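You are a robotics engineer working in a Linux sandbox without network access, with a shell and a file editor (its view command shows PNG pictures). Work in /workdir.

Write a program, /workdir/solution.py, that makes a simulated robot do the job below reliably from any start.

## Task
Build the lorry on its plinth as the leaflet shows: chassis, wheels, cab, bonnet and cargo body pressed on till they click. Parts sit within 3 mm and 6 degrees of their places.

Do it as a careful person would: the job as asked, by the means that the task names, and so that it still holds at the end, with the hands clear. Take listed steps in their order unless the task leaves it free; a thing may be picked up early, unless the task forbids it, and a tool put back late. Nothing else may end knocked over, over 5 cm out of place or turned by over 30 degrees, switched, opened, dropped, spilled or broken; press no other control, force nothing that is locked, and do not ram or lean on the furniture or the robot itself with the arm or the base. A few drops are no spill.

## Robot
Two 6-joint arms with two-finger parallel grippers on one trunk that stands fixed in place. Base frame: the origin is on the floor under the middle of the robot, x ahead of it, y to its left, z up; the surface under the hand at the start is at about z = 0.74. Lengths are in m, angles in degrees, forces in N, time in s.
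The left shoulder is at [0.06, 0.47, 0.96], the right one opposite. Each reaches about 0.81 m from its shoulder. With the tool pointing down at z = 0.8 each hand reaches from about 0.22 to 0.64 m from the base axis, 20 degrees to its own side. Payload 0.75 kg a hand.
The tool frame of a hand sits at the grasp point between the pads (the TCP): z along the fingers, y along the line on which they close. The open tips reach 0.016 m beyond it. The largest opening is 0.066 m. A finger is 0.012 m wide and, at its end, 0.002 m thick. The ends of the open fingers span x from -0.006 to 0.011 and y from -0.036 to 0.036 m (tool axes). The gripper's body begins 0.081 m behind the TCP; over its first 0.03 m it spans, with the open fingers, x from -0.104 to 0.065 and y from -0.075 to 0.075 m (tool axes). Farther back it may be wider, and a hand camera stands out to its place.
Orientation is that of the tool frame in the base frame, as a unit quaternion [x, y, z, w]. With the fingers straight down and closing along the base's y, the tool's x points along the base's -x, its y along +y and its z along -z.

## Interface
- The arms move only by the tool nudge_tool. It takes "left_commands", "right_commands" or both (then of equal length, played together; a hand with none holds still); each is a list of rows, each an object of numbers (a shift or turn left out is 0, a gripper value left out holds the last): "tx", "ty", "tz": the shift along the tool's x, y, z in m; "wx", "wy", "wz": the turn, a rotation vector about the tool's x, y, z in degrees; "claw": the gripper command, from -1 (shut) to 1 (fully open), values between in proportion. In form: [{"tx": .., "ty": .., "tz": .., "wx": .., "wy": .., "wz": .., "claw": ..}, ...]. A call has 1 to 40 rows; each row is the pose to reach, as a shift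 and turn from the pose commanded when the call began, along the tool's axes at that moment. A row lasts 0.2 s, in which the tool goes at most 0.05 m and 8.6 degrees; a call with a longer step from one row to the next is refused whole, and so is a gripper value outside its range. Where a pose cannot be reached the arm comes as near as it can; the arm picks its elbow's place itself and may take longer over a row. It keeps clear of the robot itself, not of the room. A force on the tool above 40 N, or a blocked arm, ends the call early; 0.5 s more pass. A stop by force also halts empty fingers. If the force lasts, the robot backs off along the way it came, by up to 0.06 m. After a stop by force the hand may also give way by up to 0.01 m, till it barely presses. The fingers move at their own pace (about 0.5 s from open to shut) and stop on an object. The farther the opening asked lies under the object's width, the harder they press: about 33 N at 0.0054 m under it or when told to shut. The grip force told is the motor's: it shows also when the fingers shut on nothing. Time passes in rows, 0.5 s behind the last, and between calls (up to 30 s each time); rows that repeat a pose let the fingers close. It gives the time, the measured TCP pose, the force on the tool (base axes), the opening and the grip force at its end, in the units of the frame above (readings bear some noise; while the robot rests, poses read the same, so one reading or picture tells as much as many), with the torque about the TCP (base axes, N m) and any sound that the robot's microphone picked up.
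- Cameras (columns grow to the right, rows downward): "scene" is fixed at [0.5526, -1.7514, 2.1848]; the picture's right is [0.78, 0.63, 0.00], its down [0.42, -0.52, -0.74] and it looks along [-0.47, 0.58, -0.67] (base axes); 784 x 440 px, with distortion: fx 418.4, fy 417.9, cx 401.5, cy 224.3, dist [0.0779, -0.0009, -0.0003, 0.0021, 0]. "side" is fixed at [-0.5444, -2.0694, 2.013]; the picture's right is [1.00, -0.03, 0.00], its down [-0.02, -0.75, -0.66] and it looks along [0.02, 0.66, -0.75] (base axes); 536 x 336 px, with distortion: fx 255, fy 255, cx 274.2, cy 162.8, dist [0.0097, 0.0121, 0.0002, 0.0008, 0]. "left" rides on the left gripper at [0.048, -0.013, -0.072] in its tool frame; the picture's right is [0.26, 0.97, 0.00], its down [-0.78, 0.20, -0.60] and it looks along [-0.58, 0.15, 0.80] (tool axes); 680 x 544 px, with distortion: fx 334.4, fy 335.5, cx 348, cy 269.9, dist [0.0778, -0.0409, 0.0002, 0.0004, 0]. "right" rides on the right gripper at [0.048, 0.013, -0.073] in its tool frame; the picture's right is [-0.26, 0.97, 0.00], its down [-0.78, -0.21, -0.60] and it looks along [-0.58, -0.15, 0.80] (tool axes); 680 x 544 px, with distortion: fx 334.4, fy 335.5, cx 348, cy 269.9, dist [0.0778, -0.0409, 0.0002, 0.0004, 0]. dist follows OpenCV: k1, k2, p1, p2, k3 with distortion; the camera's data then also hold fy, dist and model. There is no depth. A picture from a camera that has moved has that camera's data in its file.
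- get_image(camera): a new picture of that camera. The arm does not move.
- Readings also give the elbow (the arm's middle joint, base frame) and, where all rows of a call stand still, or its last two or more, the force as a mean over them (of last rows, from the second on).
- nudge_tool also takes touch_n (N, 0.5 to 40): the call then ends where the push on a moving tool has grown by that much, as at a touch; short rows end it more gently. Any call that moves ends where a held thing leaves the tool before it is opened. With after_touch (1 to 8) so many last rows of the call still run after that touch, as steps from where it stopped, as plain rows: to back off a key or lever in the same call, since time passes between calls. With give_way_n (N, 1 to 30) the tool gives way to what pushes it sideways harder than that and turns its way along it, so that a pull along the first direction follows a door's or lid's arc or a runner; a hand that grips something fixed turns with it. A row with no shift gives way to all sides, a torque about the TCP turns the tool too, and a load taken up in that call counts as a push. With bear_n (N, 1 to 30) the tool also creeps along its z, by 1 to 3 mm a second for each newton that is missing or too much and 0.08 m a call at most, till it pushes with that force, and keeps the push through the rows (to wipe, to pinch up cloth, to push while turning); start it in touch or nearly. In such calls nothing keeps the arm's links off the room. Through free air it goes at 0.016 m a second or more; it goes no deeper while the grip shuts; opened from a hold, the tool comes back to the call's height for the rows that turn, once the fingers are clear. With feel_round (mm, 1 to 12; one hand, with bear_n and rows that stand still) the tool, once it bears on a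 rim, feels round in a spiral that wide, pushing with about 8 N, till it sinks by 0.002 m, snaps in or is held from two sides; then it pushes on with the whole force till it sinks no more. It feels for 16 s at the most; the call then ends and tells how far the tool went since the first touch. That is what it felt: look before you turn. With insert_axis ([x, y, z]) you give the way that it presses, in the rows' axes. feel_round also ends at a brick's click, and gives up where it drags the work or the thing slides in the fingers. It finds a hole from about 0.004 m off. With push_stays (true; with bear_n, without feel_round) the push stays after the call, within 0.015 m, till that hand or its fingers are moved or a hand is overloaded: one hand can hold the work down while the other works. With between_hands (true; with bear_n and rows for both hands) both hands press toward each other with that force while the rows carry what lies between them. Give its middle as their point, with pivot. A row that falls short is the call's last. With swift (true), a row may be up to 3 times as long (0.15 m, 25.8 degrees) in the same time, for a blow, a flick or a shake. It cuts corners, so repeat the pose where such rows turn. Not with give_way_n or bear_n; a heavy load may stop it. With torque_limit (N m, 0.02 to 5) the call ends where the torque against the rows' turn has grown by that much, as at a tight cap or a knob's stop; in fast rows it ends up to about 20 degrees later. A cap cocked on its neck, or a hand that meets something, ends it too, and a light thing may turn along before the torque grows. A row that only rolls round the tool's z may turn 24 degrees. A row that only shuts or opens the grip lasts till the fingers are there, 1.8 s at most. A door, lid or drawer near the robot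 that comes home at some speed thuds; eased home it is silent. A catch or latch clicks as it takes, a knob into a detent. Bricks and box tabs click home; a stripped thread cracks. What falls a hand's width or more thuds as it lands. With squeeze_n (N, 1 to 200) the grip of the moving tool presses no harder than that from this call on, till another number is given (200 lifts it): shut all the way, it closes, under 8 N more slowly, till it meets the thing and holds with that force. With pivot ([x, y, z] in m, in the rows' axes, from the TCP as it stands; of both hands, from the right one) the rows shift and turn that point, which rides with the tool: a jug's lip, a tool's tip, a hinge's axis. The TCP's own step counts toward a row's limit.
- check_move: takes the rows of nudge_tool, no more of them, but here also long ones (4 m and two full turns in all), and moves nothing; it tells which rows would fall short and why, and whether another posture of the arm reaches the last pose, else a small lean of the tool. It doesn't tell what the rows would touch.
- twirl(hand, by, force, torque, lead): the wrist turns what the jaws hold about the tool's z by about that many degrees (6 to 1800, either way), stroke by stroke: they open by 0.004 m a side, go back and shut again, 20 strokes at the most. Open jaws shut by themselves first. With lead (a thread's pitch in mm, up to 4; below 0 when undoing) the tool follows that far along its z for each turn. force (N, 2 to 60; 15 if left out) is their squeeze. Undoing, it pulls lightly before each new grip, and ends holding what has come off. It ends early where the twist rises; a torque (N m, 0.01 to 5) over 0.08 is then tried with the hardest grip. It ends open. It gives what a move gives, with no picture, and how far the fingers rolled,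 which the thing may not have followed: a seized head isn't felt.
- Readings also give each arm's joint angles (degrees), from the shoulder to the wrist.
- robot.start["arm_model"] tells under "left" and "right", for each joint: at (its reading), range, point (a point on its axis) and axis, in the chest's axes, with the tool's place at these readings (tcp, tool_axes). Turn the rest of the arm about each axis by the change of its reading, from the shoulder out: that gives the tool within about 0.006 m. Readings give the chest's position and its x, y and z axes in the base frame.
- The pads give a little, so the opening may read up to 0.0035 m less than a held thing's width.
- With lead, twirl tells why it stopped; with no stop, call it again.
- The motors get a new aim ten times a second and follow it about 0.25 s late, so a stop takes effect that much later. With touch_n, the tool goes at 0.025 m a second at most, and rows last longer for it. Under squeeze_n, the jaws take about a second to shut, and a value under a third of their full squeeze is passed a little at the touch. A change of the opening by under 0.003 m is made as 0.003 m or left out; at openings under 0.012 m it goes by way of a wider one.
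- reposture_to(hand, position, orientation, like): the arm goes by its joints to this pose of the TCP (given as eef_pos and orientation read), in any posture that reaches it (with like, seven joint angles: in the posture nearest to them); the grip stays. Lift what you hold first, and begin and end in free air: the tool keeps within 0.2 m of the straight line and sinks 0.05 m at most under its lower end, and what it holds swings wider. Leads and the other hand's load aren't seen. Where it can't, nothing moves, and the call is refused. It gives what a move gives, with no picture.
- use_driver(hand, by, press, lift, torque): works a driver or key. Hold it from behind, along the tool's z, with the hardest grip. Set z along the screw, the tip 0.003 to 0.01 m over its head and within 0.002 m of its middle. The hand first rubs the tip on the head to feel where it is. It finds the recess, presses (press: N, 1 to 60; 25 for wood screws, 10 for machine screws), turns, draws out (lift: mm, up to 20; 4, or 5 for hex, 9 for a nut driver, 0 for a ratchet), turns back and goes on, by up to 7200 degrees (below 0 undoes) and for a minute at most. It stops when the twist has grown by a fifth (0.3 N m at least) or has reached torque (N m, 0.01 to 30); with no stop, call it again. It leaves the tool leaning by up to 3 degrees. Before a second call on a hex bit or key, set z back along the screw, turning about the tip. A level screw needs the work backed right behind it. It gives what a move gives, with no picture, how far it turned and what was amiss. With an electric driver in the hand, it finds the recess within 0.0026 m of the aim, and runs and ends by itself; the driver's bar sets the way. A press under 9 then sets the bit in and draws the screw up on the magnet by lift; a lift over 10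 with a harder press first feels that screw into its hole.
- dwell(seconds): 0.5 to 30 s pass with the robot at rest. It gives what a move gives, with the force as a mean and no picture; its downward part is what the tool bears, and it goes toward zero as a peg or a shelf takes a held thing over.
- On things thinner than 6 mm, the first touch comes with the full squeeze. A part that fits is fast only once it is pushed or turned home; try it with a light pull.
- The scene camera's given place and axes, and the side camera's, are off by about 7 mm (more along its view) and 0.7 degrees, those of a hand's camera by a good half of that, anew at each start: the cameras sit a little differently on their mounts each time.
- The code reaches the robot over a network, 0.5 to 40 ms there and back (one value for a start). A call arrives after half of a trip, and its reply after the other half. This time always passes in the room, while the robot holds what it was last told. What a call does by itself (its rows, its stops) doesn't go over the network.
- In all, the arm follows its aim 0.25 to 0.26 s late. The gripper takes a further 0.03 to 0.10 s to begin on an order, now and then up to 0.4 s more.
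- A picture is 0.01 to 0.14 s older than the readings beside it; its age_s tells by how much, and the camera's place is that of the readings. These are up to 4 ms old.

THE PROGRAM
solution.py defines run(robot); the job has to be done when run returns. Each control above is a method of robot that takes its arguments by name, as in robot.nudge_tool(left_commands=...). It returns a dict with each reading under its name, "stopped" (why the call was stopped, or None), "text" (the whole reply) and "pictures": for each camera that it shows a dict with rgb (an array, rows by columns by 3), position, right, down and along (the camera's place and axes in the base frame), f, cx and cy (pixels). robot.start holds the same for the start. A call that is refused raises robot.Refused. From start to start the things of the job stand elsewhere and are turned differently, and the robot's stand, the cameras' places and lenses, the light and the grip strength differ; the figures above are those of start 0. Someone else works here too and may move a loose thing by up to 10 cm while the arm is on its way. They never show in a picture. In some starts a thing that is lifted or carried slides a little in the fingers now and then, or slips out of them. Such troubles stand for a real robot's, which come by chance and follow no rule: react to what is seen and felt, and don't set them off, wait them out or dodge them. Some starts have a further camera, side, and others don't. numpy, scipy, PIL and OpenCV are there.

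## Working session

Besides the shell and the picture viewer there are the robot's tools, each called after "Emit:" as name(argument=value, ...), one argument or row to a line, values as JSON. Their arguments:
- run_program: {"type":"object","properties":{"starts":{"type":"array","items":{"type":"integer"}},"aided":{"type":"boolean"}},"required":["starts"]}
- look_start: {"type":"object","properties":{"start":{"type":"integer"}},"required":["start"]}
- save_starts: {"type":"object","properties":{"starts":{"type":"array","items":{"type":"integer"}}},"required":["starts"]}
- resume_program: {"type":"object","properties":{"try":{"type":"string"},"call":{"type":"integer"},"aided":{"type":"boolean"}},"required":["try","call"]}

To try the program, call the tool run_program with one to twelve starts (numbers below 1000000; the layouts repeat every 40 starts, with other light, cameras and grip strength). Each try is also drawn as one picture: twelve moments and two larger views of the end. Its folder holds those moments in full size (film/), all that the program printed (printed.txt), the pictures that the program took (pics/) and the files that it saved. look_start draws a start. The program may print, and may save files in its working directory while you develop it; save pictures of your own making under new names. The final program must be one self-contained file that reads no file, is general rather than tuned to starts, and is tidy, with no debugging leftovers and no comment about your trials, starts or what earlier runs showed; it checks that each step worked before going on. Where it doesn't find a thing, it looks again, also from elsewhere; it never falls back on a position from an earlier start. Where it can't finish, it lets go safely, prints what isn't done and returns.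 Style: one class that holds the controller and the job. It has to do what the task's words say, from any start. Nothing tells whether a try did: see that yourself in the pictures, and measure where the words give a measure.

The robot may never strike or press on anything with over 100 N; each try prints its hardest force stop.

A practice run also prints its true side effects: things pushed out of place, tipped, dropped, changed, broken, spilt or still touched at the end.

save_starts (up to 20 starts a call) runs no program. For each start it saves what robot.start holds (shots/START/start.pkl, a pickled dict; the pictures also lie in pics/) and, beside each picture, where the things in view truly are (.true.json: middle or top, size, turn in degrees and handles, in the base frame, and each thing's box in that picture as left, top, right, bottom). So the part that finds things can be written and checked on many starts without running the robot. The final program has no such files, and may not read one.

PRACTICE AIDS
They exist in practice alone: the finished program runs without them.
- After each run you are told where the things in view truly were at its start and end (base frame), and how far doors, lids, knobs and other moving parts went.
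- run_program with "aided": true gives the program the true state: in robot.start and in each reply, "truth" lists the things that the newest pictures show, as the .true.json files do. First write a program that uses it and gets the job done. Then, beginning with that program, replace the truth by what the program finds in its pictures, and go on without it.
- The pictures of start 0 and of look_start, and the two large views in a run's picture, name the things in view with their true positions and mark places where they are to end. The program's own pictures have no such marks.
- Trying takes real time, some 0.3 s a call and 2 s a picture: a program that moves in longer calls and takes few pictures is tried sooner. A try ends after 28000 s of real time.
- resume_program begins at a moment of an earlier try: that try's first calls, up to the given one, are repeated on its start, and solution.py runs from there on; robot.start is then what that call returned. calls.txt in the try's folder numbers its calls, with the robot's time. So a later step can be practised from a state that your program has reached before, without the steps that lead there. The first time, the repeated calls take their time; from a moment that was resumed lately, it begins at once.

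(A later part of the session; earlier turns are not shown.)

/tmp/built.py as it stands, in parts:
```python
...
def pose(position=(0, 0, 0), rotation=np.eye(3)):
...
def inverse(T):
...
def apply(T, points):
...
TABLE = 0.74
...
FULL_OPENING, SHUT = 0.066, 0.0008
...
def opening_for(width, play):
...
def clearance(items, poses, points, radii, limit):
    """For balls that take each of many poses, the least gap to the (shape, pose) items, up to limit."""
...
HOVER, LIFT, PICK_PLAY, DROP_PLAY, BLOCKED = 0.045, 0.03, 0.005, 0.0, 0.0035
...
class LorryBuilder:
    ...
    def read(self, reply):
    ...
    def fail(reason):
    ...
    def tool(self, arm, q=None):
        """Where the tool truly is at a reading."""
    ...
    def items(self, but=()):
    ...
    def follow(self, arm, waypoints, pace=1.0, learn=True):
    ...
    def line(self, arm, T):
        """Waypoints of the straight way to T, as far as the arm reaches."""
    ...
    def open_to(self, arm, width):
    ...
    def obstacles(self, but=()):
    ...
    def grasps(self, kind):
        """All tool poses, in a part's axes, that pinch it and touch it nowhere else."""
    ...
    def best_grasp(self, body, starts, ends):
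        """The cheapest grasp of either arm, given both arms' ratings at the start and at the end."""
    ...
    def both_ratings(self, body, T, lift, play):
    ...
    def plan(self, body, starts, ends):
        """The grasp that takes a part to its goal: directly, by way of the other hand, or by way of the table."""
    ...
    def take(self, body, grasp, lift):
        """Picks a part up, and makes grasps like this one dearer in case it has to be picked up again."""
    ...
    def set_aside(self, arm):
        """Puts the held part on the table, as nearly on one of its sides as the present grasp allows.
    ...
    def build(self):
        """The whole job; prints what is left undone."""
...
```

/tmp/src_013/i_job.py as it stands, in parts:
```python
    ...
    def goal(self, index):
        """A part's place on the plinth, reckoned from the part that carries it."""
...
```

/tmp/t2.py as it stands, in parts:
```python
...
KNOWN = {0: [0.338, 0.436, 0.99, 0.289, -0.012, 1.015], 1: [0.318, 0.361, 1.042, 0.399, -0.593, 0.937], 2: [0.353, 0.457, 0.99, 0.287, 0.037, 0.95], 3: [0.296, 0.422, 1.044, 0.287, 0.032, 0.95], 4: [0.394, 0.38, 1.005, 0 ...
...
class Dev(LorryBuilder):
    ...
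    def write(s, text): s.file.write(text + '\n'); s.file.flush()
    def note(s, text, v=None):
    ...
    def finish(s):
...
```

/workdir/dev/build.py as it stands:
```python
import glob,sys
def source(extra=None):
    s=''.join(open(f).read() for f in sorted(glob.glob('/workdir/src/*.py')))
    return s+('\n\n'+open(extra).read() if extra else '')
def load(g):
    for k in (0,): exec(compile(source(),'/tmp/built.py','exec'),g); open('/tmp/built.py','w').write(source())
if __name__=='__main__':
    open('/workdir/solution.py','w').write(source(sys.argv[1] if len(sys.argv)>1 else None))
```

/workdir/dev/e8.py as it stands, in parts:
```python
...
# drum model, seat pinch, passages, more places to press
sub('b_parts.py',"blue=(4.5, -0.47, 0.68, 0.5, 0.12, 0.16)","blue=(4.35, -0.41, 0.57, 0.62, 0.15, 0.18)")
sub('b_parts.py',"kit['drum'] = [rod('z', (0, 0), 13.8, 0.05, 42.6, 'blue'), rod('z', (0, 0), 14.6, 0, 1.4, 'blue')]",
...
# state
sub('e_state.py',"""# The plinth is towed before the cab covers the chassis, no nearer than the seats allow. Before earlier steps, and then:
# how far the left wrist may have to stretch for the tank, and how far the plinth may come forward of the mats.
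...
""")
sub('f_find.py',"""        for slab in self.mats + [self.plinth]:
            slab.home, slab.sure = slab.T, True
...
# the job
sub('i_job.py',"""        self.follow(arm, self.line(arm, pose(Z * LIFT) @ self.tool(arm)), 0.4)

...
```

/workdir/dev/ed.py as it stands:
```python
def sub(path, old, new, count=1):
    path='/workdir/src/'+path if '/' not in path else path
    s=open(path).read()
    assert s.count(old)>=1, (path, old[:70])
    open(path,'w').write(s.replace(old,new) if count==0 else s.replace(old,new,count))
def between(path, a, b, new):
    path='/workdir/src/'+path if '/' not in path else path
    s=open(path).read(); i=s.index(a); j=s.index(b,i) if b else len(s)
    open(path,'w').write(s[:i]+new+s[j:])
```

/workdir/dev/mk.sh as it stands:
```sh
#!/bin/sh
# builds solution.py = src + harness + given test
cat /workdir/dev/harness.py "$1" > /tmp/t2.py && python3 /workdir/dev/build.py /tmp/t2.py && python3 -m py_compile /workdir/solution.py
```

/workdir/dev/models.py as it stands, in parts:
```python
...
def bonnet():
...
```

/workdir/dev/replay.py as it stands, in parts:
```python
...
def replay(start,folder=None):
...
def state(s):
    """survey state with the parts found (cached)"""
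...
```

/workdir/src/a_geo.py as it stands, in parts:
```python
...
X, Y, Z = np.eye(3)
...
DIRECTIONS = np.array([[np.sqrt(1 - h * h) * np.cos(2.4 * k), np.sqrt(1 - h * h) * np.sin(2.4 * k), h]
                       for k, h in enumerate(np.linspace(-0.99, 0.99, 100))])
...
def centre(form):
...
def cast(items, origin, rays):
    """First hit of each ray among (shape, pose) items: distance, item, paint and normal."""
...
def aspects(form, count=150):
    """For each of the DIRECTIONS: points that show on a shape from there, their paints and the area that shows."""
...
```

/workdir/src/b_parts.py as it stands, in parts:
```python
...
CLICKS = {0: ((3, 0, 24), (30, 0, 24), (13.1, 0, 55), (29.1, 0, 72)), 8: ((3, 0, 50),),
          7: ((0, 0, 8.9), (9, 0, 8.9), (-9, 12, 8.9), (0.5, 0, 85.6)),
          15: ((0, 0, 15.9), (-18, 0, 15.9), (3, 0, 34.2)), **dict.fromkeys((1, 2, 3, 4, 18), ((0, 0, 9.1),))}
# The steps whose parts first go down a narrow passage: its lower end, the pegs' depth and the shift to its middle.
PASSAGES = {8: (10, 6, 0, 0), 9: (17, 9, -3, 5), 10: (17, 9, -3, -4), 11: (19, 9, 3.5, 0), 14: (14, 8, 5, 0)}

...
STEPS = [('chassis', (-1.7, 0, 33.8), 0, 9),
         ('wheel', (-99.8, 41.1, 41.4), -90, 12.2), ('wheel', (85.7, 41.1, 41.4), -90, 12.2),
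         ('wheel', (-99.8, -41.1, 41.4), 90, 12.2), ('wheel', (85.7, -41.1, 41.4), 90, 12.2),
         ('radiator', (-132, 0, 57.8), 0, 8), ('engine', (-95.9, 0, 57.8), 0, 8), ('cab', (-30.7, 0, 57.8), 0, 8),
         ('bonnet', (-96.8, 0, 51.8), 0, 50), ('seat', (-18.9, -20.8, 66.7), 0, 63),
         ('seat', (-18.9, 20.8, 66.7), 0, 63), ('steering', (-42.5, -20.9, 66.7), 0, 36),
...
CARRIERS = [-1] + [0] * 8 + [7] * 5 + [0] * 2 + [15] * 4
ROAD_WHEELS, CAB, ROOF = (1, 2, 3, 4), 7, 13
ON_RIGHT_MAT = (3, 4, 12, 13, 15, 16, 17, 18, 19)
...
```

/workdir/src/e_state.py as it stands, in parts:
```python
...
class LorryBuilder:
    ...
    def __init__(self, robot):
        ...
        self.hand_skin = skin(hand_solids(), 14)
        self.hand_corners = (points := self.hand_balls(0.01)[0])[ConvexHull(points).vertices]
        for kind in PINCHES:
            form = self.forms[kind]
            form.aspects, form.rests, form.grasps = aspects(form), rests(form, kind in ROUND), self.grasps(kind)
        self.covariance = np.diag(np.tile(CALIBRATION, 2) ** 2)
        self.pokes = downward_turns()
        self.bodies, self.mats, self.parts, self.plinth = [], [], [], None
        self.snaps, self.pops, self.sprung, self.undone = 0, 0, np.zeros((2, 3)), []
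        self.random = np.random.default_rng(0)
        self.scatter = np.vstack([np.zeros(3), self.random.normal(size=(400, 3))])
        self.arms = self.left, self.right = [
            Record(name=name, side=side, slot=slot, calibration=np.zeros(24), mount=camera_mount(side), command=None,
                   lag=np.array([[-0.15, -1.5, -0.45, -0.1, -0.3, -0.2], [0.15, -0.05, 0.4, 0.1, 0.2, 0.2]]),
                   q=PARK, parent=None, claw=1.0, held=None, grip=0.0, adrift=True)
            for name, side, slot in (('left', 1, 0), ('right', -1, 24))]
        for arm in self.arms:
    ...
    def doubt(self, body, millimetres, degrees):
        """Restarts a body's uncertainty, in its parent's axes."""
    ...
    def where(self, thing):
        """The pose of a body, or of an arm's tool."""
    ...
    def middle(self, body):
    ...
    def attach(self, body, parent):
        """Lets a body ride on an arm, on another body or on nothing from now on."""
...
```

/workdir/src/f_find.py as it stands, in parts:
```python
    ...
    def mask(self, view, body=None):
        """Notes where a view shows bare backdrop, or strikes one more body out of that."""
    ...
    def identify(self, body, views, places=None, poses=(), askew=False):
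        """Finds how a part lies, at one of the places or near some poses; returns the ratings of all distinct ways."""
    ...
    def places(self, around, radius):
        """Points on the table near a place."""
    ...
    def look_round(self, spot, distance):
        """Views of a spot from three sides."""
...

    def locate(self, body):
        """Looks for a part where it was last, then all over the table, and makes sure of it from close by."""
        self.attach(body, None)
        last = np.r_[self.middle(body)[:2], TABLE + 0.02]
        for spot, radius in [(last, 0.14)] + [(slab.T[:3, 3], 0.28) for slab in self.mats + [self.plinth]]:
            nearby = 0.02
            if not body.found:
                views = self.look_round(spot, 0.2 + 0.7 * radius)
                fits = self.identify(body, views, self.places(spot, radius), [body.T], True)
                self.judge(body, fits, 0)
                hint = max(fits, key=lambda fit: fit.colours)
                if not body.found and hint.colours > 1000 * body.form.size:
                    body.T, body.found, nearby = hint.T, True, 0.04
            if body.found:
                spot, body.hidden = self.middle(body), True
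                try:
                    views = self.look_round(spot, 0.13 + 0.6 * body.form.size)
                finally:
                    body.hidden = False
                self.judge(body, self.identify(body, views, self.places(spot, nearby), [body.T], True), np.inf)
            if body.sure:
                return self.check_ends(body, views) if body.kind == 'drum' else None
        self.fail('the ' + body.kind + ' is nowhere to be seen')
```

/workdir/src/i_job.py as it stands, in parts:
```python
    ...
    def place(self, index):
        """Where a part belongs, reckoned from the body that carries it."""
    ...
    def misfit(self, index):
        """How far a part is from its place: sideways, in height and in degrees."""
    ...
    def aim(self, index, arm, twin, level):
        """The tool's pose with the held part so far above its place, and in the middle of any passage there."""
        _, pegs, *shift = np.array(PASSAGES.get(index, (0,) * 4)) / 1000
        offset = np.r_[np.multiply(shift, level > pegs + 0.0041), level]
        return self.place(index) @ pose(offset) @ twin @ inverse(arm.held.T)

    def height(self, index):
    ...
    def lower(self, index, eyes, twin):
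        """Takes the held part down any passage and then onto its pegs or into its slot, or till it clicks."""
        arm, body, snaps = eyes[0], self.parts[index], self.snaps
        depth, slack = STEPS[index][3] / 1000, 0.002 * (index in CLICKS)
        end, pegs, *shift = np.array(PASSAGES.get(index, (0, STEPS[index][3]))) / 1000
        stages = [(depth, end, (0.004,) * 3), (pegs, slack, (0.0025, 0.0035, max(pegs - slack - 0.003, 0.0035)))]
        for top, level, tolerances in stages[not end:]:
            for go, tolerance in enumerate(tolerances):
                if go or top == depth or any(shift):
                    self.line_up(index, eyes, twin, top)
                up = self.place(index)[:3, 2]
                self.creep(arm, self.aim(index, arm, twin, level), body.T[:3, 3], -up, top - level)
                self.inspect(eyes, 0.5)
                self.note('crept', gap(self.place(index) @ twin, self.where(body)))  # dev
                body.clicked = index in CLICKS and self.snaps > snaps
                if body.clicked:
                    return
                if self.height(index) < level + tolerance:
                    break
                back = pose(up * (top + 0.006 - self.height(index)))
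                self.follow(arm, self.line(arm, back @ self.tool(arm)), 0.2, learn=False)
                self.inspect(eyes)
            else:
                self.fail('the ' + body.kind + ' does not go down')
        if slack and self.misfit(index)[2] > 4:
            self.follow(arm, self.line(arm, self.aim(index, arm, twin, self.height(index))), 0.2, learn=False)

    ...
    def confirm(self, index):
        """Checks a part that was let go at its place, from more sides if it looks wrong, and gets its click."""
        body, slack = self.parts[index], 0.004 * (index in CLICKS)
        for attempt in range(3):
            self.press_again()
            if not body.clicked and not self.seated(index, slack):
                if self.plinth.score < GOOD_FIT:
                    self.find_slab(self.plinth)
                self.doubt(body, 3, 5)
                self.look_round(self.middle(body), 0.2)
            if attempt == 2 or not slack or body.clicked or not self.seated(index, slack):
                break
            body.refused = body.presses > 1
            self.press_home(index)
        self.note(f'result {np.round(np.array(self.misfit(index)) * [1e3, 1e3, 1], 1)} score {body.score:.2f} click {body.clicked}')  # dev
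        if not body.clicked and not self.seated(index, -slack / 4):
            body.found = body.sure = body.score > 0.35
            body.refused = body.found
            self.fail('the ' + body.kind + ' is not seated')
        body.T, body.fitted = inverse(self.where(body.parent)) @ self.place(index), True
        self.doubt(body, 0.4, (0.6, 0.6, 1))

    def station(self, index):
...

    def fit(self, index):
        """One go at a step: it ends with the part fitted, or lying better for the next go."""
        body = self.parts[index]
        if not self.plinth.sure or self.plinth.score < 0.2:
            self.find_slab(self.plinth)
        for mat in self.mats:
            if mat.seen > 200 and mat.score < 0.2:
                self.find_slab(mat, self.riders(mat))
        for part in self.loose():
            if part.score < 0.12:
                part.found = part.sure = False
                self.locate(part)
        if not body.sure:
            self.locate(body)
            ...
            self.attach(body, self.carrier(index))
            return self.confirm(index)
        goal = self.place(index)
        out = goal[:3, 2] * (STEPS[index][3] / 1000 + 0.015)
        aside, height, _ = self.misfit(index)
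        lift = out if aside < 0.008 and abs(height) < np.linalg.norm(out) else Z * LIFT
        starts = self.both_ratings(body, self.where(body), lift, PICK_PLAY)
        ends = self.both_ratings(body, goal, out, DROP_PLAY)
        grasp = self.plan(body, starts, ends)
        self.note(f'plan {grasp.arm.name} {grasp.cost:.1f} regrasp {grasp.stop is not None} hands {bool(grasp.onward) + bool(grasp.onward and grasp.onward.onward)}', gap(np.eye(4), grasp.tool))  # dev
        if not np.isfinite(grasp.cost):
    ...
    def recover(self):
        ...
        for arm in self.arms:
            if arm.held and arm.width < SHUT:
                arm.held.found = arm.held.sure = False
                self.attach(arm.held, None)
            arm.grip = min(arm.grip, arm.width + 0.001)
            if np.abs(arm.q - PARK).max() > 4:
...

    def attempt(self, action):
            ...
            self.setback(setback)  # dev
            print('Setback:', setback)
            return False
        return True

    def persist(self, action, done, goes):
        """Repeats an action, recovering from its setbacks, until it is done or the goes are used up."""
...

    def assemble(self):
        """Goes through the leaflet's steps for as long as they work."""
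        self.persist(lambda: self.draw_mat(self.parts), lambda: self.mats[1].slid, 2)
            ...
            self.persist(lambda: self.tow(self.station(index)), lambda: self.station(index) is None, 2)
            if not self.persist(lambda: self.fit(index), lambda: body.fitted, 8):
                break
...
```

```bash
cd /workdir; cat > /tmp/e2.py <<'E'
from ed import *
sub('b_parts.py',"9: (17, 9, -3, 5), 10: (17, 9, -3, -4), 11: (19, 9, 3.5, 0), 14: (14, 8, 5, 0)}",
 "9: (19, 9, -3, 5), 10: (19, 9, -3, -4), 11: (21, 9, 4, 0), 14: (14, 8, 5, 0)}")
sub('b_parts.py',"ROAD_WHEELS, CAB, ROOF = (1, 2, 3, 4), 7, 13","ROAD_WHEELS, CAB, IN_CAB, ROOF = (1, 2, 3, 4), 7, (9, 10, 11), 13")
sub('i_job.py',"""        _, pegs, *shift = np.array(PASSAGES.get(index, (0,) * 4)) / 1000
        offset = np.r_[np.multiply(shift, level > pegs + 0.0041), level]
        return self.place(index) @ pose(offset) @ twin @ inverse(arm.held.T)
""","""        end, _, *shift = np.array(PASSAGES.get(index, (0,) * 4)) / 1000
        return self.place(index) @ pose(np.r_[np.multiply(shift, level >= end), level]) @ twin @ inverse(arm.held.T)
""")
sub('i_job.py',"""        for top, level, tolerances in stages[not end:]:
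            for go, tolerance""","""        for mouth, level, tolerances in stages[not end:]:
            top = max(mouth, end - 0.005)
            for go, tolerance""")
sub('i_job.py',"body.T[:3, 3], -up, top - level)","body.T[:3, 3], -up, mouth - level)")
sub('i_job.py',"""        ends = self.both_ratings(body, goal, out, DROP_PLAY)
        grasp = self.plan(body, starts, ends)
""","""        ends = self.final_ratings(index, out)
        grasp = self.plan(body, starts, ends)
""")
sub('i_job.py',"""        goal = self.place(index)
        out = goal[:3, 2] * (STEPS[index][3] / 1000 + 0.015)
""","""        out = self.place(index)[:3, 2] * (STEPS[index][3] / 1000 + 0.015)
""")
sub('i_job.py',"""    def fit(self, index):
""",'''    def final_ratings(self, index, out):
        """Both arms' ratings of a part's grasps at its place; in the cab, the camera must not hang near the bonnet."""
        body = self.parts[index]
        ends = self.both_ratings(body, self.place(index), out, DROP_PLAY)
        for rating in ends if index in IN_CAB else ():
            rating.costs[body.form.grasps.tools[:, 2, 0] < -0.55] = np.inf
        return ends

    def fit(self, index):
''')
E
dev/py /tmp/e2.py
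python3 - <<'E'
import re,glob,collections,numpy as np
# lowest scores of fitted parts seen in dev logs
kinds={'radi':5,'engi':6,'stee':9,'wind':12,'roof':13,'tank':14,'tail':19,'seat':11,'drum':17,'bonn':8,'cab':7,'carg':15,'chas':0}
D=collections.defaultdict(list)
for f in sorted(glob.glob('/workdir/runs/03[2-5]*/log.txt')):
    L=open(f).read().splitlines(); done=set(); low={}
    for l in L:
        m=re.match(r' *\d+ (\d+) \w+: result',l)
        if m: done.add(int(m.group(1)))
        if l.startswith('  look'):
            for k,s,n in re.findall(r'(\w+):(\d\.\d\d)/(\d+)',l):
                if kinds.get(k) in done: D[k].append((float(s),int(n),f.split('/')[3]))
for k,v in D.items():
    s=np.array([x[0] for x in v]); print(k,len(v),np.percentile(s,[0,0.3,1,5,20,50]).round(2), collections.Counter(x[2] for x in v if x[0]<0.2).most_common(5))
E
```

```text
chas 75 [0.07 0.07 0.08 0.3  0.36 0.42] [('033_start40', 2)]
cab 24 [0.34 0.34 0.34 0.35 0.4  0.43] []
stee 611 [0.12 0.13 0.15 0.18 0.22 0.3 ] [('035_start58', 11), ('033_start40', 10), ('033_start49', 10), ('035_start63', 8), ('033_start55', 7)]
seat 345 [0.06 0.07 0.08 0.12 0.2  0.3 ] [('033_start56', 13), ('035_start65', 11), ('033_start40', 10), ('035_start58', 10), ('035_start70', 7)]
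engi 33 [0.36 0.36 0.36 0.36 0.39 0.43] []
bonn 39 [0.08 0.11 0.16 0.33 0.37 0.42] [('033_start40', 1)]
wind 80 [0.25 0.25 0.25 0.28 0.35 0.41] []
tank 199 [0.21 0.22 0.23 0.26 0.31 0.37] []
tail 4 [0.39 0.39 0.39 0.39 0.4  0.43] []
drum 16 [0.25 0.25 0.25 0.26 0.35 0.38] []
carg 2 [0.36 0.36 0.36 0.36 0.37 0.4 ] []
```

```bash
cd /workdir; sed -n 60,183p src/a_geo.py; sed -n 95,164p src/c_see.py
```

```text
    R, p = T[:3, :3], T[:3, 3]
    return np.block([[R, np.cross(p, R.T).T], [np.zeros((3, 3)), R]])


# ---------------------------------------------------------------- shapes: unions of convex solids (millimetres)

def ring(axis, contour, level):
    return np.insert(np.asarray(contour, float), 'xyz'.index(axis), level, axis=1)


def prism(axis, contour, low, high, paint):
    return ring(axis, contour, low), ring(axis, contour, high), paint


def box(x, y, z, paint):
    return prism('z', [(x[0], y[0]), (x[1], y[0]), (x[1], y[1]), (x[0], y[1])], z[0], z[1], paint)


def rod(axis, at, radius, low, high, paint, tip=None):
    """A cylinder or, with a tip radius, a cone."""
    angles = np.arange(20) * np.pi / 10
    circle = np.c_[np.cos(angles), np.sin(angles)] * 1.006
    return ring(axis, at + circle * radius, low), ring(axis, at + circle * (tip or radius), high), paint


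def mirrored(solids, axis='y'):
    flip = 1 - 2 * np.eye(3)['xyz'.index(axis)]
    return solids + [(a * flip, b * flip, paint) for a, b, paint in solids]


def shape(solids, spacing=0.001):
    """Face planes for ray casting and points along all edges."""
    planes, corners, rows = [], [], []
    for index, (a, b, _) in enumerate(solids):
        a, b, n = a / 1000, b / 1000, len(a)
        a2, b2 = np.roll(a, -1, 0), np.roll(b, -1, 0)
        normals = unit(np.vstack([np.cross(b2 - a, b - a2), np.cross(a, a2).sum(0), np.cross(b, b2).sum(0)]))
        corners.append(np.vstack([a, b]))
        middles = np.vstack([(a + a2 + b + b2) / 4, a.mean(0), b.mean(0)])
        normals *= np.sign(((middles - corners[-1].mean(0)) * normals).sum(1))[:, None]
        planes.append(np.c_[normals, (normals * middles).sum(1)][np.arange(22) % (n + 2)])
        for i in range(n):
            for p, q, other in ((a[i], a2[i], n), (b[i], b2[i], n + 1), (a[i], b[i], (i - 1) % n)):
                length = np.linalg.norm(q - p)
                count = max(1, round(length / spacing))
                along = (np.arange(count)[:, None] + 0.5) / count
                facts = np.r_[unit(q - p), normals[i], normals[other], index, length / count]
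                rows.append(np.c_[p + along * (q - p), np.tile(facts, (count, 1))])
    rows, every = np.vstack(rows), np.vstack(corners)
    return Record(planes=np.array(planes), corners=corners, paints=np.array([PAINTS.index(s[2]) for s in solids]),
                  lows=np.array([c.min(0) for c in corners]), highs=np.array([c.max(0) for c in corners]),
                  low=every.min(0), high=every.max(0), size=np.linalg.norm(np.ptp(every, axis=0)),
                  points=rows[:, :3], tangents=rows[:, 3:6],
                  faces=rows[:, 6:12].reshape(-1, 2, 3), solid=rows[:, 12].astype(int), lengths=rows[:, 13],
                  lottery=np.arange(len(rows)) * 0.6180339887 % 1)


def centre(form):
    return (form.low + form.high) / 2


def cast(items, origin, rays):
    """First hit of each ray among (shape, pose) items: distance, item, paint and normal."""
    n = len(rays)
    hit = Record(t=np.full(n, 9.0), item=np.full(n, -1), paint=np.full(n, -1), normal=np.zeros((n, 3)))
    for index, (form, T) in enumerate(items):
        o, d = (origin - T[:3, 3]) @ T[:3, :3], rays @ T[:3, :3]
        slope = 1 / np.where(np.abs(d) < 1e-9, 1e-9, d)
        t0, t1 = (form.low - o) * slope, (form.high - o) * slope
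        enter = np.minimum(t0, t1).max(1)
        some = np.flatnonzero((np.maximum(t0, t1).min(1) > np.maximum(enter, 0)) & (enter < hit.t))
        if not len(some):
            continue
        enter, leave = 0, 9
        for k in range(3):
            t0, t1 = (np.outer(slope[some, k], side[:, k] - o[k]) for side in (form.lows, form.highs))
            enter, leave = np.maximum(enter, np.minimum(t0, t1)), np.minimum(leave, np.maximum(t0, t1))
        ray, solid = np.nonzero(leave > enter)
        ray, pairs = some[ray], np.arange(len(ray))
        rate = (form.planes[solid, :, :3] @ d[ray, :, None])[..., 0]
        reach = (form.planes[..., 3] - form.planes[..., :3] @ o)[solid] / np.where(rate == 0, 1e-12, rate)
        entries = np.where(rate < 0, reach, -9)
        face = entries.argmax(1)
        t = entries[pairs, face]
        good = np.flatnonzero((t > 0) & (t < np.where(rate < 0, 9, reach).min(1)) & (t < hit.t[ray]))
        good = good[np.argsort(-t[good])]
        ray, solid = ray[good], solid[good]
        hit.t[ray], hit.item[ray], hit.paint[ray] = t[good], index, form.paints[solid]
        hit.normal[ray] = form.planes[solid, face[good], :3] @ T[:3, :3].T
    return hit


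def aspects(form, count=150):
    """For each of the DIRECTIONS: points that show on a shape from there, their paints and the area that shows."""
    spread = np.outer(np.arange(1, 1200), [0.7548776662, 0.5698402910]) % 1
    corners, seen = np.vstack(form.corners), []
    for direction in DIRECTIONS:
        shadow = (corners - centre(form)) @ (np.eye(3) - np.outer(direction, direction))
        across = np.linalg.svd(shadow, full_matrices=False)[2][:2]
        flat, eye = (corners - centre(form)) @ across.T, centre(form) + 2 * direction
        rays = unit((flat.min(0) + spread * np.ptp(flat, axis=0)) @ across - 2 * direction)
        hit = cast([(form, np.eye(4))], eye, rays)
        some = np.resize(np.flatnonzero(hit.item == 0), count)
        area = (hit.item == 0).mean() * np.ptp(flat, axis=0).prod()
        seen.append((eye + rays[some] * hit.t[some, None], hit.paint[some], area))
    points, paints, areas = map(np.array, zip(*seen))
    return Record(points=np.float32(points - centre(form)), paints=paints, areas=areas)


def rests(form, is_round):
    """The turns in which a shape lies on one of its large sides, each with the height of its middle."""
    hull, sides = ConvexHull(np.vstack(form.corners)), [[-Z, 0.0]]
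    a, b, c = hull.points[hull.simplices.T]
    areas = np.linalg.norm(np.cross(b - a, c - a), axis=1)
    for k in np.argsort(-areas):
        normal = hull.equations[k, :3]
        same = [side for side in sides if (abs(side[0][2] - normal[2]) < 0.3 if is_round else side[0] @ normal > 0.93)]
        if same:
            same[0][1] += areas[k]
        else:
            sides.append([normal, areas[k]])
    turns = [Rotation.align_vectors([-Z], [normal])[0].as_matrix() for normal, area in sides
             if area > 0.2 * max(side[1] for side in sides) or normal[2] == -1]
    return [(R, -((hull.points - centre(form)) @ R[2]).min()) for R in turns]
    for side in (0, 1):
        seen = sample(view.tones, line + (4 * side - 2) * normal)
        merit = merit * (0.15 + 0.85 * likeness(view, seen, *edges.paint.T[[side, 1 - side], :, None]))
    best = np.argsort(-merit, axis=1)[:, :2 + reach // 4]
    return np.clip(np.take_along_axis(where, best, 1), -99, 99), np.take_along_axis(merit, best, 1)


def edge_rates(view, edges):
    """How far each edge point moves along its normal, in pixels, for a small motion in the camera's axes."""
    n, p = edges.normal * view.focal, edges.points
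    pull = np.c_[n, -(n * p[:, :2]).sum(1) / p[:, 2]] / p[:, 2:]
    return np.c_[pull, np.cross(p, pull)]


def assign(offsets, merits, expected, blur):
    """Soft choice among the candidates: the offset to aim at and the trust in it."""
    weights = merits * np.exp(-0.5 * ((offsets - expected[:, None]) / np.reshape(blur, (-1, 1))) ** 2)
    total = weights.sum(1)
    return (weights * offsets).sum(1) / (total + 1e-12), total / (total + 0.1)


def plausibility(view, paint, strictness=1.0):
    """The log likelihood of a paint at every other pixel."""
    error = (view.tones[::2, ::2].reshape(-1, 3) - view.cast - TONES[paint]) / SPREADS[paint]
    error *= np.float32([1, strictness, strictness])
    return -3 * np.log1p((error * error).sum(-1) / 6)


def evidence(view, form):
    """For a shape's paints, maps of how much better they explain the picture than the known backdrop does."""
    maps = np.zeros((len(PAINTS),) + view.usable[::2, ::2].shape, np.float32)
    for paint in set(form.paints):
        maps[paint] = (np.clip(plausibility(view, paint) - view.backdrop, -3, 2) * view.open).reshape(maps.shape[1:])
    return maps * view.usable[::2, ::2]


def support(view, maps, camera, form, middles, turns, count=None):
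    """The evidence, in pixels, that a shape has its middle at each of many points with the given turns."""
    eyes = np.einsum('hi,hij->hj', camera[:3, 3] - middles, turns)
    aspect = (eyes @ DIRECTIONS.T).argmax(1)
    points = form.aspects.points[aspect, :count] @ np.float32(np.swapaxes(turns, 1, 2) @ camera[:3, :3])
    points += np.float32(apply(inverse(camera), middles))[:, None]
    depth, (focal, middle) = np.maximum(points[..., 2], 0.01), np.float32([view.focal, view.centre + 1]) / 2
    u, v = (np.clip(points[..., k] / depth * focal[k] + middle[k], 0, maps.shape[2 - k] - 1).astype(int)
            for k in (0, 1))
    areas = form.aspects.areas[aspect] * view.focal.prod() / (eyes ** 2).sum(1)
    return maps[form.aspects.paints[aspect, :count], v, u].mean(1) * areas


def coverage(view, maps, form, T):
    """The evidence, in pixels, for a shape posed in the camera's axes."""
    uv = pixels(view, apply(T, np.vstack(form.corners))) / 2
    low, high = (np.clip(corner, 0, maps.shape[:0:-1]).astype(int) for corner in (uv.min(0), uv.max(0) + 1))
    pitch = 1 + int(max(high - low) / 100)
    grid = pixel_grid(low, high, pitch).astype(int)
    paint = cast([(form, T)], np.zeros(3), sight(view, 2 * grid)).paint
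    return 4 * pitch ** 2 * maps[paint, grid[:, 1], grid[:, 0]][paint >= 0].sum()


def distinct(kind, size, middles, turns, count):
    """The indices of the first few poses that differ clearly from those before them."""
    axes = turns[:, :, 2] if kind in ROUND else turns.reshape(-1, 9) / np.sqrt(2)
    kept, left = [], np.arange(len(middles))
    while len(left) and len(kept) < count:
        kept.append(left[0])
        apart = np.linalg.norm(axes[left] - axes[left[0]], axis=1)
        if kind in REVERSIBLE:
            apart = np.minimum(apart, np.linalg.norm(axes[left] - axes[left[0]] * np.tile([-1, -1, 1], 3), axis=1))
        left = left[(apart > 0.6) | (np.linalg.norm(middles[left] - middles[left[0]], axis=1) > 0.015 + 0.15 * size)]
    return kept
```

```bash
cd /workdir; cat > /tmp/e3.py <<'E'
from ed import *
sub('i_job.py',"""            if arm.held and arm.width < SHUT:
                arm.held.found = arm.held.sure = False
                self.attach(arm.held, None)
""","""            if arm.held and arm.width < SHUT:
                self.lose(arm.held)
""")
sub('f_find.py',"""    def locate(self, body):
        \"\"\"Looks for a part where it was last, then all over the table, and makes sure of it from close by.\"\"\"
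        self.attach(body, None)
        last = np.r_[self.middle(body)[:2], TABLE + 0.02]
""",'''    def lose(self, body):
        """Expects a part that has left the fingers on the first thing below it."""
        self.attach(body, None)
        form, body.found, body.sure = body.form, False, False
        underside = form.aspects.points[(DIRECTIONS @ body.T[2, :3]).argmin()] + centre(form)
        poses = pose(np.outer(np.arange(0, body.T[2, 3] - TABLE + 0.01, 0.002), -Z)) @ body.T
        free = np.cumprod(clearance(self.obstacles(), poses, underside, 0.0, 0.001) > 0).sum()
        body.T = pose(-Z * 0.002 * free) @ body.T

    def locate(self, body):
        """Looks for a part where it was last, then all over the table, and makes sure of it from close by."""
        self.attach(body, None)
        last, goal = np.r_[self.middle(body)[:2], TABLE + 0.02], self.place(self.parts.index(body))
        likely = [body.T] + [goal] * int(np.linalg.norm((goal - body.T)[:2, 3]) < 0.05)
''')
sub('f_find.py',"self.places(spot, radius), [body.T], True)","self.places(spot, radius), likely, True)")
sub('i_job.py',"""        body.T, body.fitted = inverse(self.where(body.parent)) @ self.place(index), True
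        self.doubt(body, 0.4, (0.6, 0.6, 1))
""",'''        self.accept(index)

    def accept(self, index):
        body, carrier = self.parts[index], self.carrier(index)
        body.parent, body.T, body.fitted = carrier, inverse(self.where(carrier)) @ self.place(index), True
        self.doubt(body, 0.4, (0.6, 0.6, 1))

    def recheck(self, index, views):
        """Takes a step back if some views show that its part is gone or clearly off its place."""
        body = self.parts[index]
        body.hidden = True
        for view in views:
            self.mask(view)
        body.hidden = False
        fit, = self.identify(body, views, poses=[self.place(index)])
        aside, height, angle = self.misfit(index)
        moved = fit.score > 0.35 and (max(aside, height) > 0.004 or angle > 10)
        self.note(f'recheck {index} colours {fit.colours:.0f} score {fit.score:.2f} seen {fit.seen} misfit {aside * 1e3:.1f} {height * 1e3:.1f} {angle:.1f}')  # dev
        if moved or fit.colours < 0 and fit.score < 0.25:
            body.fitted, body.sure, body.found = False, False, moved
        else:
            self.accept(index)
''')
sub('i_job.py',"""    def assemble(self):
""",'''    def mend(self, spot):
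        """Looks at the uncovered parts near a spot that merely sit on their pegs, and refits any that came off."""
        suspects = [index for index, body in enumerate(self.parts)
                    if body.fitted and index not in CLICKS and np.linalg.norm(self.middle(body) - spot) < 0.08
                    and cast(self.items([body]), self.middle(body), Z[None]).item[0] < 0]
        views = suspects and self.look_round(np.mean([self.middle(self.parts[k]) for k in suspects], 0), 0.2)
        for index in suspects:
            self.recheck(index, views)
        for index in suspects:
            self.persist(lambda: self.fit(index), lambda: self.parts[index].fitted, 4)

    def advance(self, index):
        """One go at a step, after mending what a setback may have done around its place."""
        if self.upset:
            self.mend(self.place(index)[:3, 3])
        self.upset = False
        self.fit(index)

    def assemble(self):
''')
sub('i_job.py',"if not self.persist(lambda: self.fit(index), lambda: body.fitted, 8):","if not self.persist(lambda: self.advance(index), lambda: body.fitted, 8):")
sub('i_job.py',"""            print('Setback:', setback)
""","""            print('Setback:', setback)
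            self.upset = True
""")
sub('e_state.py',"self.snaps, self.pops, self.sprung, self.undone = 0, 0, np.zeros((2, 3)), []","self.snaps, self.pops, self.sprung, self.upset, self.undone = 0, 0, np.zeros((2, 3)), False, []")
E
dev/py /tmp/e3.py; grep -n "class Record" -A8 src/a_geo.py; grep -n "Record" src/a_geo.py | head -3; cat dev/dry.py; sed -n 1,80p dev/fake.py
```

```text
9:from types import SimpleNamespace as Record
109:    return Record(planes=np.array(planes), corners=corners, paints=np.array([PAINTS.index(s[2]) for s in solids]),
124:    hit = Record(t=np.full(n, 9.0), item=np.full(n, -1), paint=np.full(n, -1), normal=np.zeros((n, 3)))
"""dry run of the job code on the kinematic fake (no vision): python3 dev/dry.py start..."""
exec(open('/workdir/dev/replay.py').read()); exec(open('/workdir/dev/harness.py').read())
from fake import Fake
os.chdir("/tmp"); exec(os.environ.get("PRE",""))
for s in map(int,sys.argv[1:]):
    a=state(s); f=Fake(globals(),s); f.Refused=KeyError; f.held={}; t0=time.time()
    b=Dev(f); b.write=b.robot.log=(lambda t:None if t.startswith('  #') or any(w in t for w in(': before',': crept','  creep',': result','shoved')) else print(t[:150],flush=True))
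    for k in('bodies','mats','plinth','parts','covariance','table','furniture'): setattr(b,k,getattr(a,k))
    for x,y in zip(b.arms,a.arms): x.calibration=y.calibration; b.park(x)
    for p in b.bodies: p.sure=True; p.score=0.6; p.slid=False
    b.observe=lambda *a,**k:None; b.survey=lambda:[setattr(x,"home",x.T) for x in b.bodies]
    seize,release,creep,open_to=b.clasp,b.release,b.creep,b.open_to
    def sz(body,g): f.held[g.arm.name]=g.width-.001; return seize(body,g)
    def rl(arm,*a): f.held[arm.name]=0; return release(arm,*a)
    def cr(arm,T,*a): creep(arm,T,*a); b.settle(arm,T,1e-4)
    b.creep=cr; b.find_slab=lambda slab,*a:setattr(slab,"sure",True)
    def ps(arm,way,point,forces): b.snaps+=forces is not BRACE_FORCES
    def loc(body): body.sure=body.found=True
    b.clasp,b.release,b.push,b.locate=sz,rl,ps,loc; b.seated=lambda i,*a:b.parts[i].parent is not None
    b.build(); print('START',s,'cpu %.0f'%(time.time()-t0),'sim %.0f'%f.t,'calls',f.calls)
"""kinematic stand-in for the robot: checks rows, no pictures"""
import pickle,numpy as np
class Fake:
    def __init__(s,g,start):
        s.g=g; s.start=pickle.load(open(f'/workdir/shots/{start%40}/start.pkl','rb')); s.r={k:v for k,v in s.start.items() if k!='pictures'}; s.t=0; s.calls=0
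        s.cmd={h:g['pose'](s.r[h+'_eef_pos'],g['Rotation'].from_quat(s.r[h+'_orientation']).as_matrix()) for h in('left','right')}
    def put(s,h,T):
        g=s.g; s.cmd[h]=T; side=1 if h=='left' else -1; q=g['joints_for'](side,T)
        if np.abs(g['gap'](g['forward'](side,q).tool,T)).max()>1e-3 or q[4]<2: print('  FAKE: unreachable',h,q.round())
        q=q-np.array([0,-.78,0,0,0,0])+np.array([0,.575,.2,.2,.2,0])*g['gravity_load'](side,q); T=g['forward'](side,q).tool
        s.r[h+'_joint angles']=np.insert(q+g['JOINT_ZERO'],2,0); s.r[h+'_eef_pos']=list(T[:3,3]); s.r[h+'_orientation']=list(g['Rotation'].from_matrix(T[:3,:3]).as_quat())
    def dwell(s,seconds): return s.reply()
    def reply(s): s.calls+=1; return dict(s.r,stopped=None,text='',time=s.t)
    def reposture_to(s,hand,position,orientation,like=None):
        s.put(hand,s.g['pose'](position,s.g['Rotation'].from_quat(orientation).as_matrix())); s.t+=3; return s.reply()
    def nudge_tool(s,left_commands=None,right_commands=None,**o):
        g=s.g
        for h,rows in (('left',left_commands),('right',right_commands)):
            if not rows: continue
            assert len(rows)<=40; T0=P=s.cmd[h]
            for r in rows:
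                T=T0@g['step'](np.r_[[r[k] for k in('tx','ty','tz')],np.radians([r[k] for k in('wx','wy','wz')])]); v=g['gap'](P,T); P=T
                assert np.linalg.norm(v[:3])<=0.05 and np.degrees(np.linalg.norm(v[3:]))<=8.6,v
                s.put(h,T); s.r[h+'_gripper_width']=max((r['claw']+1)*0.033,getattr(s,'held',{}).get(h,0))
            n=len(rows)
        s.t+=n*.2+.5; return s.reply()
```

```bash
cd /workdir; cat > /tmp/t_sub.py <<'E'
LIMIT = 8
class Dev2(Dev):
    def layout(s):
        p = np.r_[s.robot.start['left_eef_pos'], s.robot.start['right_eef_pos']]; return min(KNOWN, key=lambda k: np.abs(p - KNOWN[k]).max())
    def skips(s, index):
        return index not in {10: (0, 5, 6, 15, 16, 19), 6: (0, 7, 14, 15, 16, 17)}.get(s.layout(), (0, 7, 8, 9, 10, 11, 12))
    def once(s, key):
        done = key in s.injected; s.injected.add(key); return not done
    def lower(s, index, eyes, twin):
        if (s.layout(), index) in ((10, 0), (6, 15)) and s.once('drop'):
            arm = eyes[0]; s.note('injected drop'); s.open_to(arm, opening_for(arm.grip, 0.006))
            s.follow(arm, s.line(arm, s.tool(arm) @ pose(-Z * 0.015)), 0.4); s.open_to(arm, 0); s.fail('injected drop')
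        super().lower(index, eyes, twin)
    def probe(s, indices):
        views = s.look_round(np.mean([apply(s.place(k), centre(s.parts[k].form)) for k in indices], 0), 0.2)
        for k in indices:
            body = s.parts[k]; old = dict(vars(body)); s.note('probe %d present %s' % (k, body.fitted))
            s.recheck(k, views); vars(body).update(old)
            if body.fitted: s.accept(k)
    def advance(s, index):
        if index in (5, 9, 11, 14, 16) and s.once(index):
            s.probe({5: (5, 6), 9: (9, 10, 11, 12), 11: (9, 10, 11, 12), 14: (14,), 16: (16, 17, 19)}[index])
        if index == 12 and s.layout() in (13, 2) and s.once('steal'):
            body = s.parts[11]; ends = s.final_ratings(11, Z * 0.05); grasp = s.best_grasp(body, ends, ends); s.note('stealing')
            s.take(body, grasp, Z * 0.05); s.set_aside(grasp.arm); s.accept(11); s.fail('injected theft')
        super().advance(index)
        if index in (6, 12, 14, 17, 19) and s.parts[index].fitted:
            s.probe({6: (5, 6), 12: (9, 10, 11, 12), 14: (14,), 17: (16, 17), 19: (16, 19)}[index])
def run(robot):
    b = Dev2(robot); b.injected = set()
    try:
        b.build()
    except Exception:
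        b.write(traceback.format_exc()); print(traceback.format_exc()[-300:])
    b.finish()
E
cat > /tmp/t_lose.py <<'E'
exec(open('/workdir/dev/replay.py').read())
b=state(11)
for i in (0,7,9,15):
    p=b.parts[i]; h=p.T.copy()
    p.T=pose(Z*0.1)@h; b.lose(p); print(i,(p.T-h)[2,3]*1e3,end=' ')
    p.T=pose(Z*0.1)@b.place(i); b.lose(p); print((p.T-b.place(i))[2,3]*1e3)
    p.found=True; b.accept(i)
for i in range(20):
    b.accept(i); print(i,[k for k,p in enumerate(b.parts[:i+1]) if k not in CLICKS and cast(b.items([p]), b.middle(p), Z[None]).item[0] < 0 and np.linalg.norm(b.middle(p)-b.place(min(i+1,19))[:3,3])<0.08])
E
dev/py /tmp/t_lose.py; sh dev/mk.sh /tmp/t_sub.py; (timeout 400 dev/py dry.py 11 | tail -40)
```

```text
0 -2.0000000000000018 8.000000000000007
7 -2.0000000000000018 8.000000000000007
9 0.0 8.000000000000007
15 0.0 8.000000000000007
0 []
1 []
2 []
3 []
4 []
5 [5]
6 [6]
7 [5, 6]
8 []
9 [9]
10 [9, 10]
11 [5, 9, 10, 11]
12 [9, 10, 11, 12]
13 []
14 [14]
15 [14]
16 [14, 16]
17 [16, 17]
18 []
19 [19]
  101 1 wheel: slid [-9.3 -1.7  0.1] [ 0.   0.  -0.3]
  104 1 wheel: found [-9.3 -1.7  0.1] [ 0.   0.  -0.3]
  104 1 wheel: plan left 0.4 regrasp False hands 0 [11.4 -0.   5.1] [-135.3   -0.   118.7]
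  167 2 wheel: plan left 0.7 regrasp False hands 0 [-10.7   0.    6.6] [  0. 105.   0.]
  225 3 wheel: plan right 1.1 regrasp False hands 0 [-8.6  0.   9.1] [  0. 120.   0.]
  287 4 wheel: tow left 0.6 [-20.8  21.6  -0.1] [-0.  -0.   0.3]
  307 4 wheel: slid [-4.5  4.8  0.1] [0.  0.  0.1]
  310 4 wheel: found [-4.5  4.8  0.1] [0.  0.  0.1]
  310 4 wheel: plan right 1.7 regrasp False hands 0 [-9.7  0.   7.9] [  0.  112.5   0. ]
  377 5 radiator: plan left 0.2 regrasp False hands 0 [ 0.  -3.6 42. ] [127.3 127.3   0. ]
  409 6 engine: plan left 0.3 regrasp False hands 0 [ 3.6  0.  27. ] [  0. 180.   0.]
  444 7 cab: tow left 0.4 [-18.5   0.2  -0.1] [-0.  -0.  -0.1]
  463 7 cab: slid [-9.1 -1.2  0.1] [ 0.   0.  -0.4]
  467 7 cab: found [-9.1 -1.2  0.1] [ 0.   0.  -0.4]
  467 7 cab: tow left 0.3 [ 9.1  1.3 -0.1] [-0.  -0.   0.4]
  477 7 cab: slid [5.6 6.3 0.1] [0.  0.  0.5]
  481 7 cab: found [5.6 6.3 0.1] [0.  0.  0.5]
  481 7 cab: plan left 2.3 regrasp False hands 0 [-3.3 44.5 41.5] [  0.  157.5   0. ]
  536 8 bonnet: plan left 0.2 regrasp False hands 0 [ 7.6  0.  47. ] [  0. 180.   0.]
  577 9 seat: plan left 4.0 regrasp False hands 0 [-6.7 -0.  42.6] [173.9   0.   46.6]
  625 10 seat: plan left 10.0 regrasp False hands 2 [ 8.5 12.4 31. ] [ 74.8 -74.8  65.6]
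  726 11 steering: plan left 1.6 regrasp False hands 0 [-5.1 -0.  46.9] [179.6   0.   11.8]
  783 12 windscreen: plan right 2.1 regrasp False hands 0 [ 0.  -9.1 37.6] [-110.4 -110.4  -29.6]
  818 13 roof: plan right 6.6 regrasp False hands 0 [  0.  -27.9  16.2] [-114.9 -114.9  -22.9]
  848 14 tank: plan left 4.3 regrasp False hands 0 [ 6.6 -0.  33.5] [-178.5   -0.    23.5]
  891 15 cargo: plan right 6.9 regrasp False hands 1 [-16.4  48.2  38.1] [-155.9   -0.    90. ]
  989 16 drum: plan right 6.6 regrasp True hands 0 [ 0.4  0.  42.5] [  0. 165.   0.]
 1014 16 drum: plan left 2.6 regrasp False hands 0 [ 2.9 -0.  42.2] [-173.9   -0.    46.6]
 1048 17 drum: plan right 5.0 regrasp False hands 0 [ 4.4 -0.  41.7] [-170.4   -0.    57.9]
 1080 18 wheel: plan right 36.0 regrasp True hands 0 [ 3.6  0.  12. ] [  0. 180.   0.]
 1106 18 wheel: plan left 7.3 regrasp True hands 0 [ 2.9 -0.  14.2] [-173.9   -0.    46.6]
 1138 18 wheel: plan left 1.3 regrasp False hands 0 [-6.6 -0.  10.7] [178.5   0.   23.5]
 1173 19 tailgate: plan right 5.9 regrasp False hands 1 [-0.  -4.4 30.7] [-105.7  105.7   35.9]
 1244 end: push back left [[-1.5, -1.6, -1.4], [inf, inf, inf]] [123.6 -18.6   0. ] [ 0.  -0.  -2.4]
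 1275 end: slid [4.6 5.3 0. ] [-0.   0.   0.4]
 1279 end: found [4.6 5.3 0. ] [-0.   0.   0.4]
 1279 end: shove right mat [68.4  3.8  0. ] [-0.  -0.   0.6]
 1315 end: slid [-5.2 -1.1 -0. ] [ 0.   0.  -0.3]
The lorry is built.
START 11 cpu 172 sim 1337 calls 732
```

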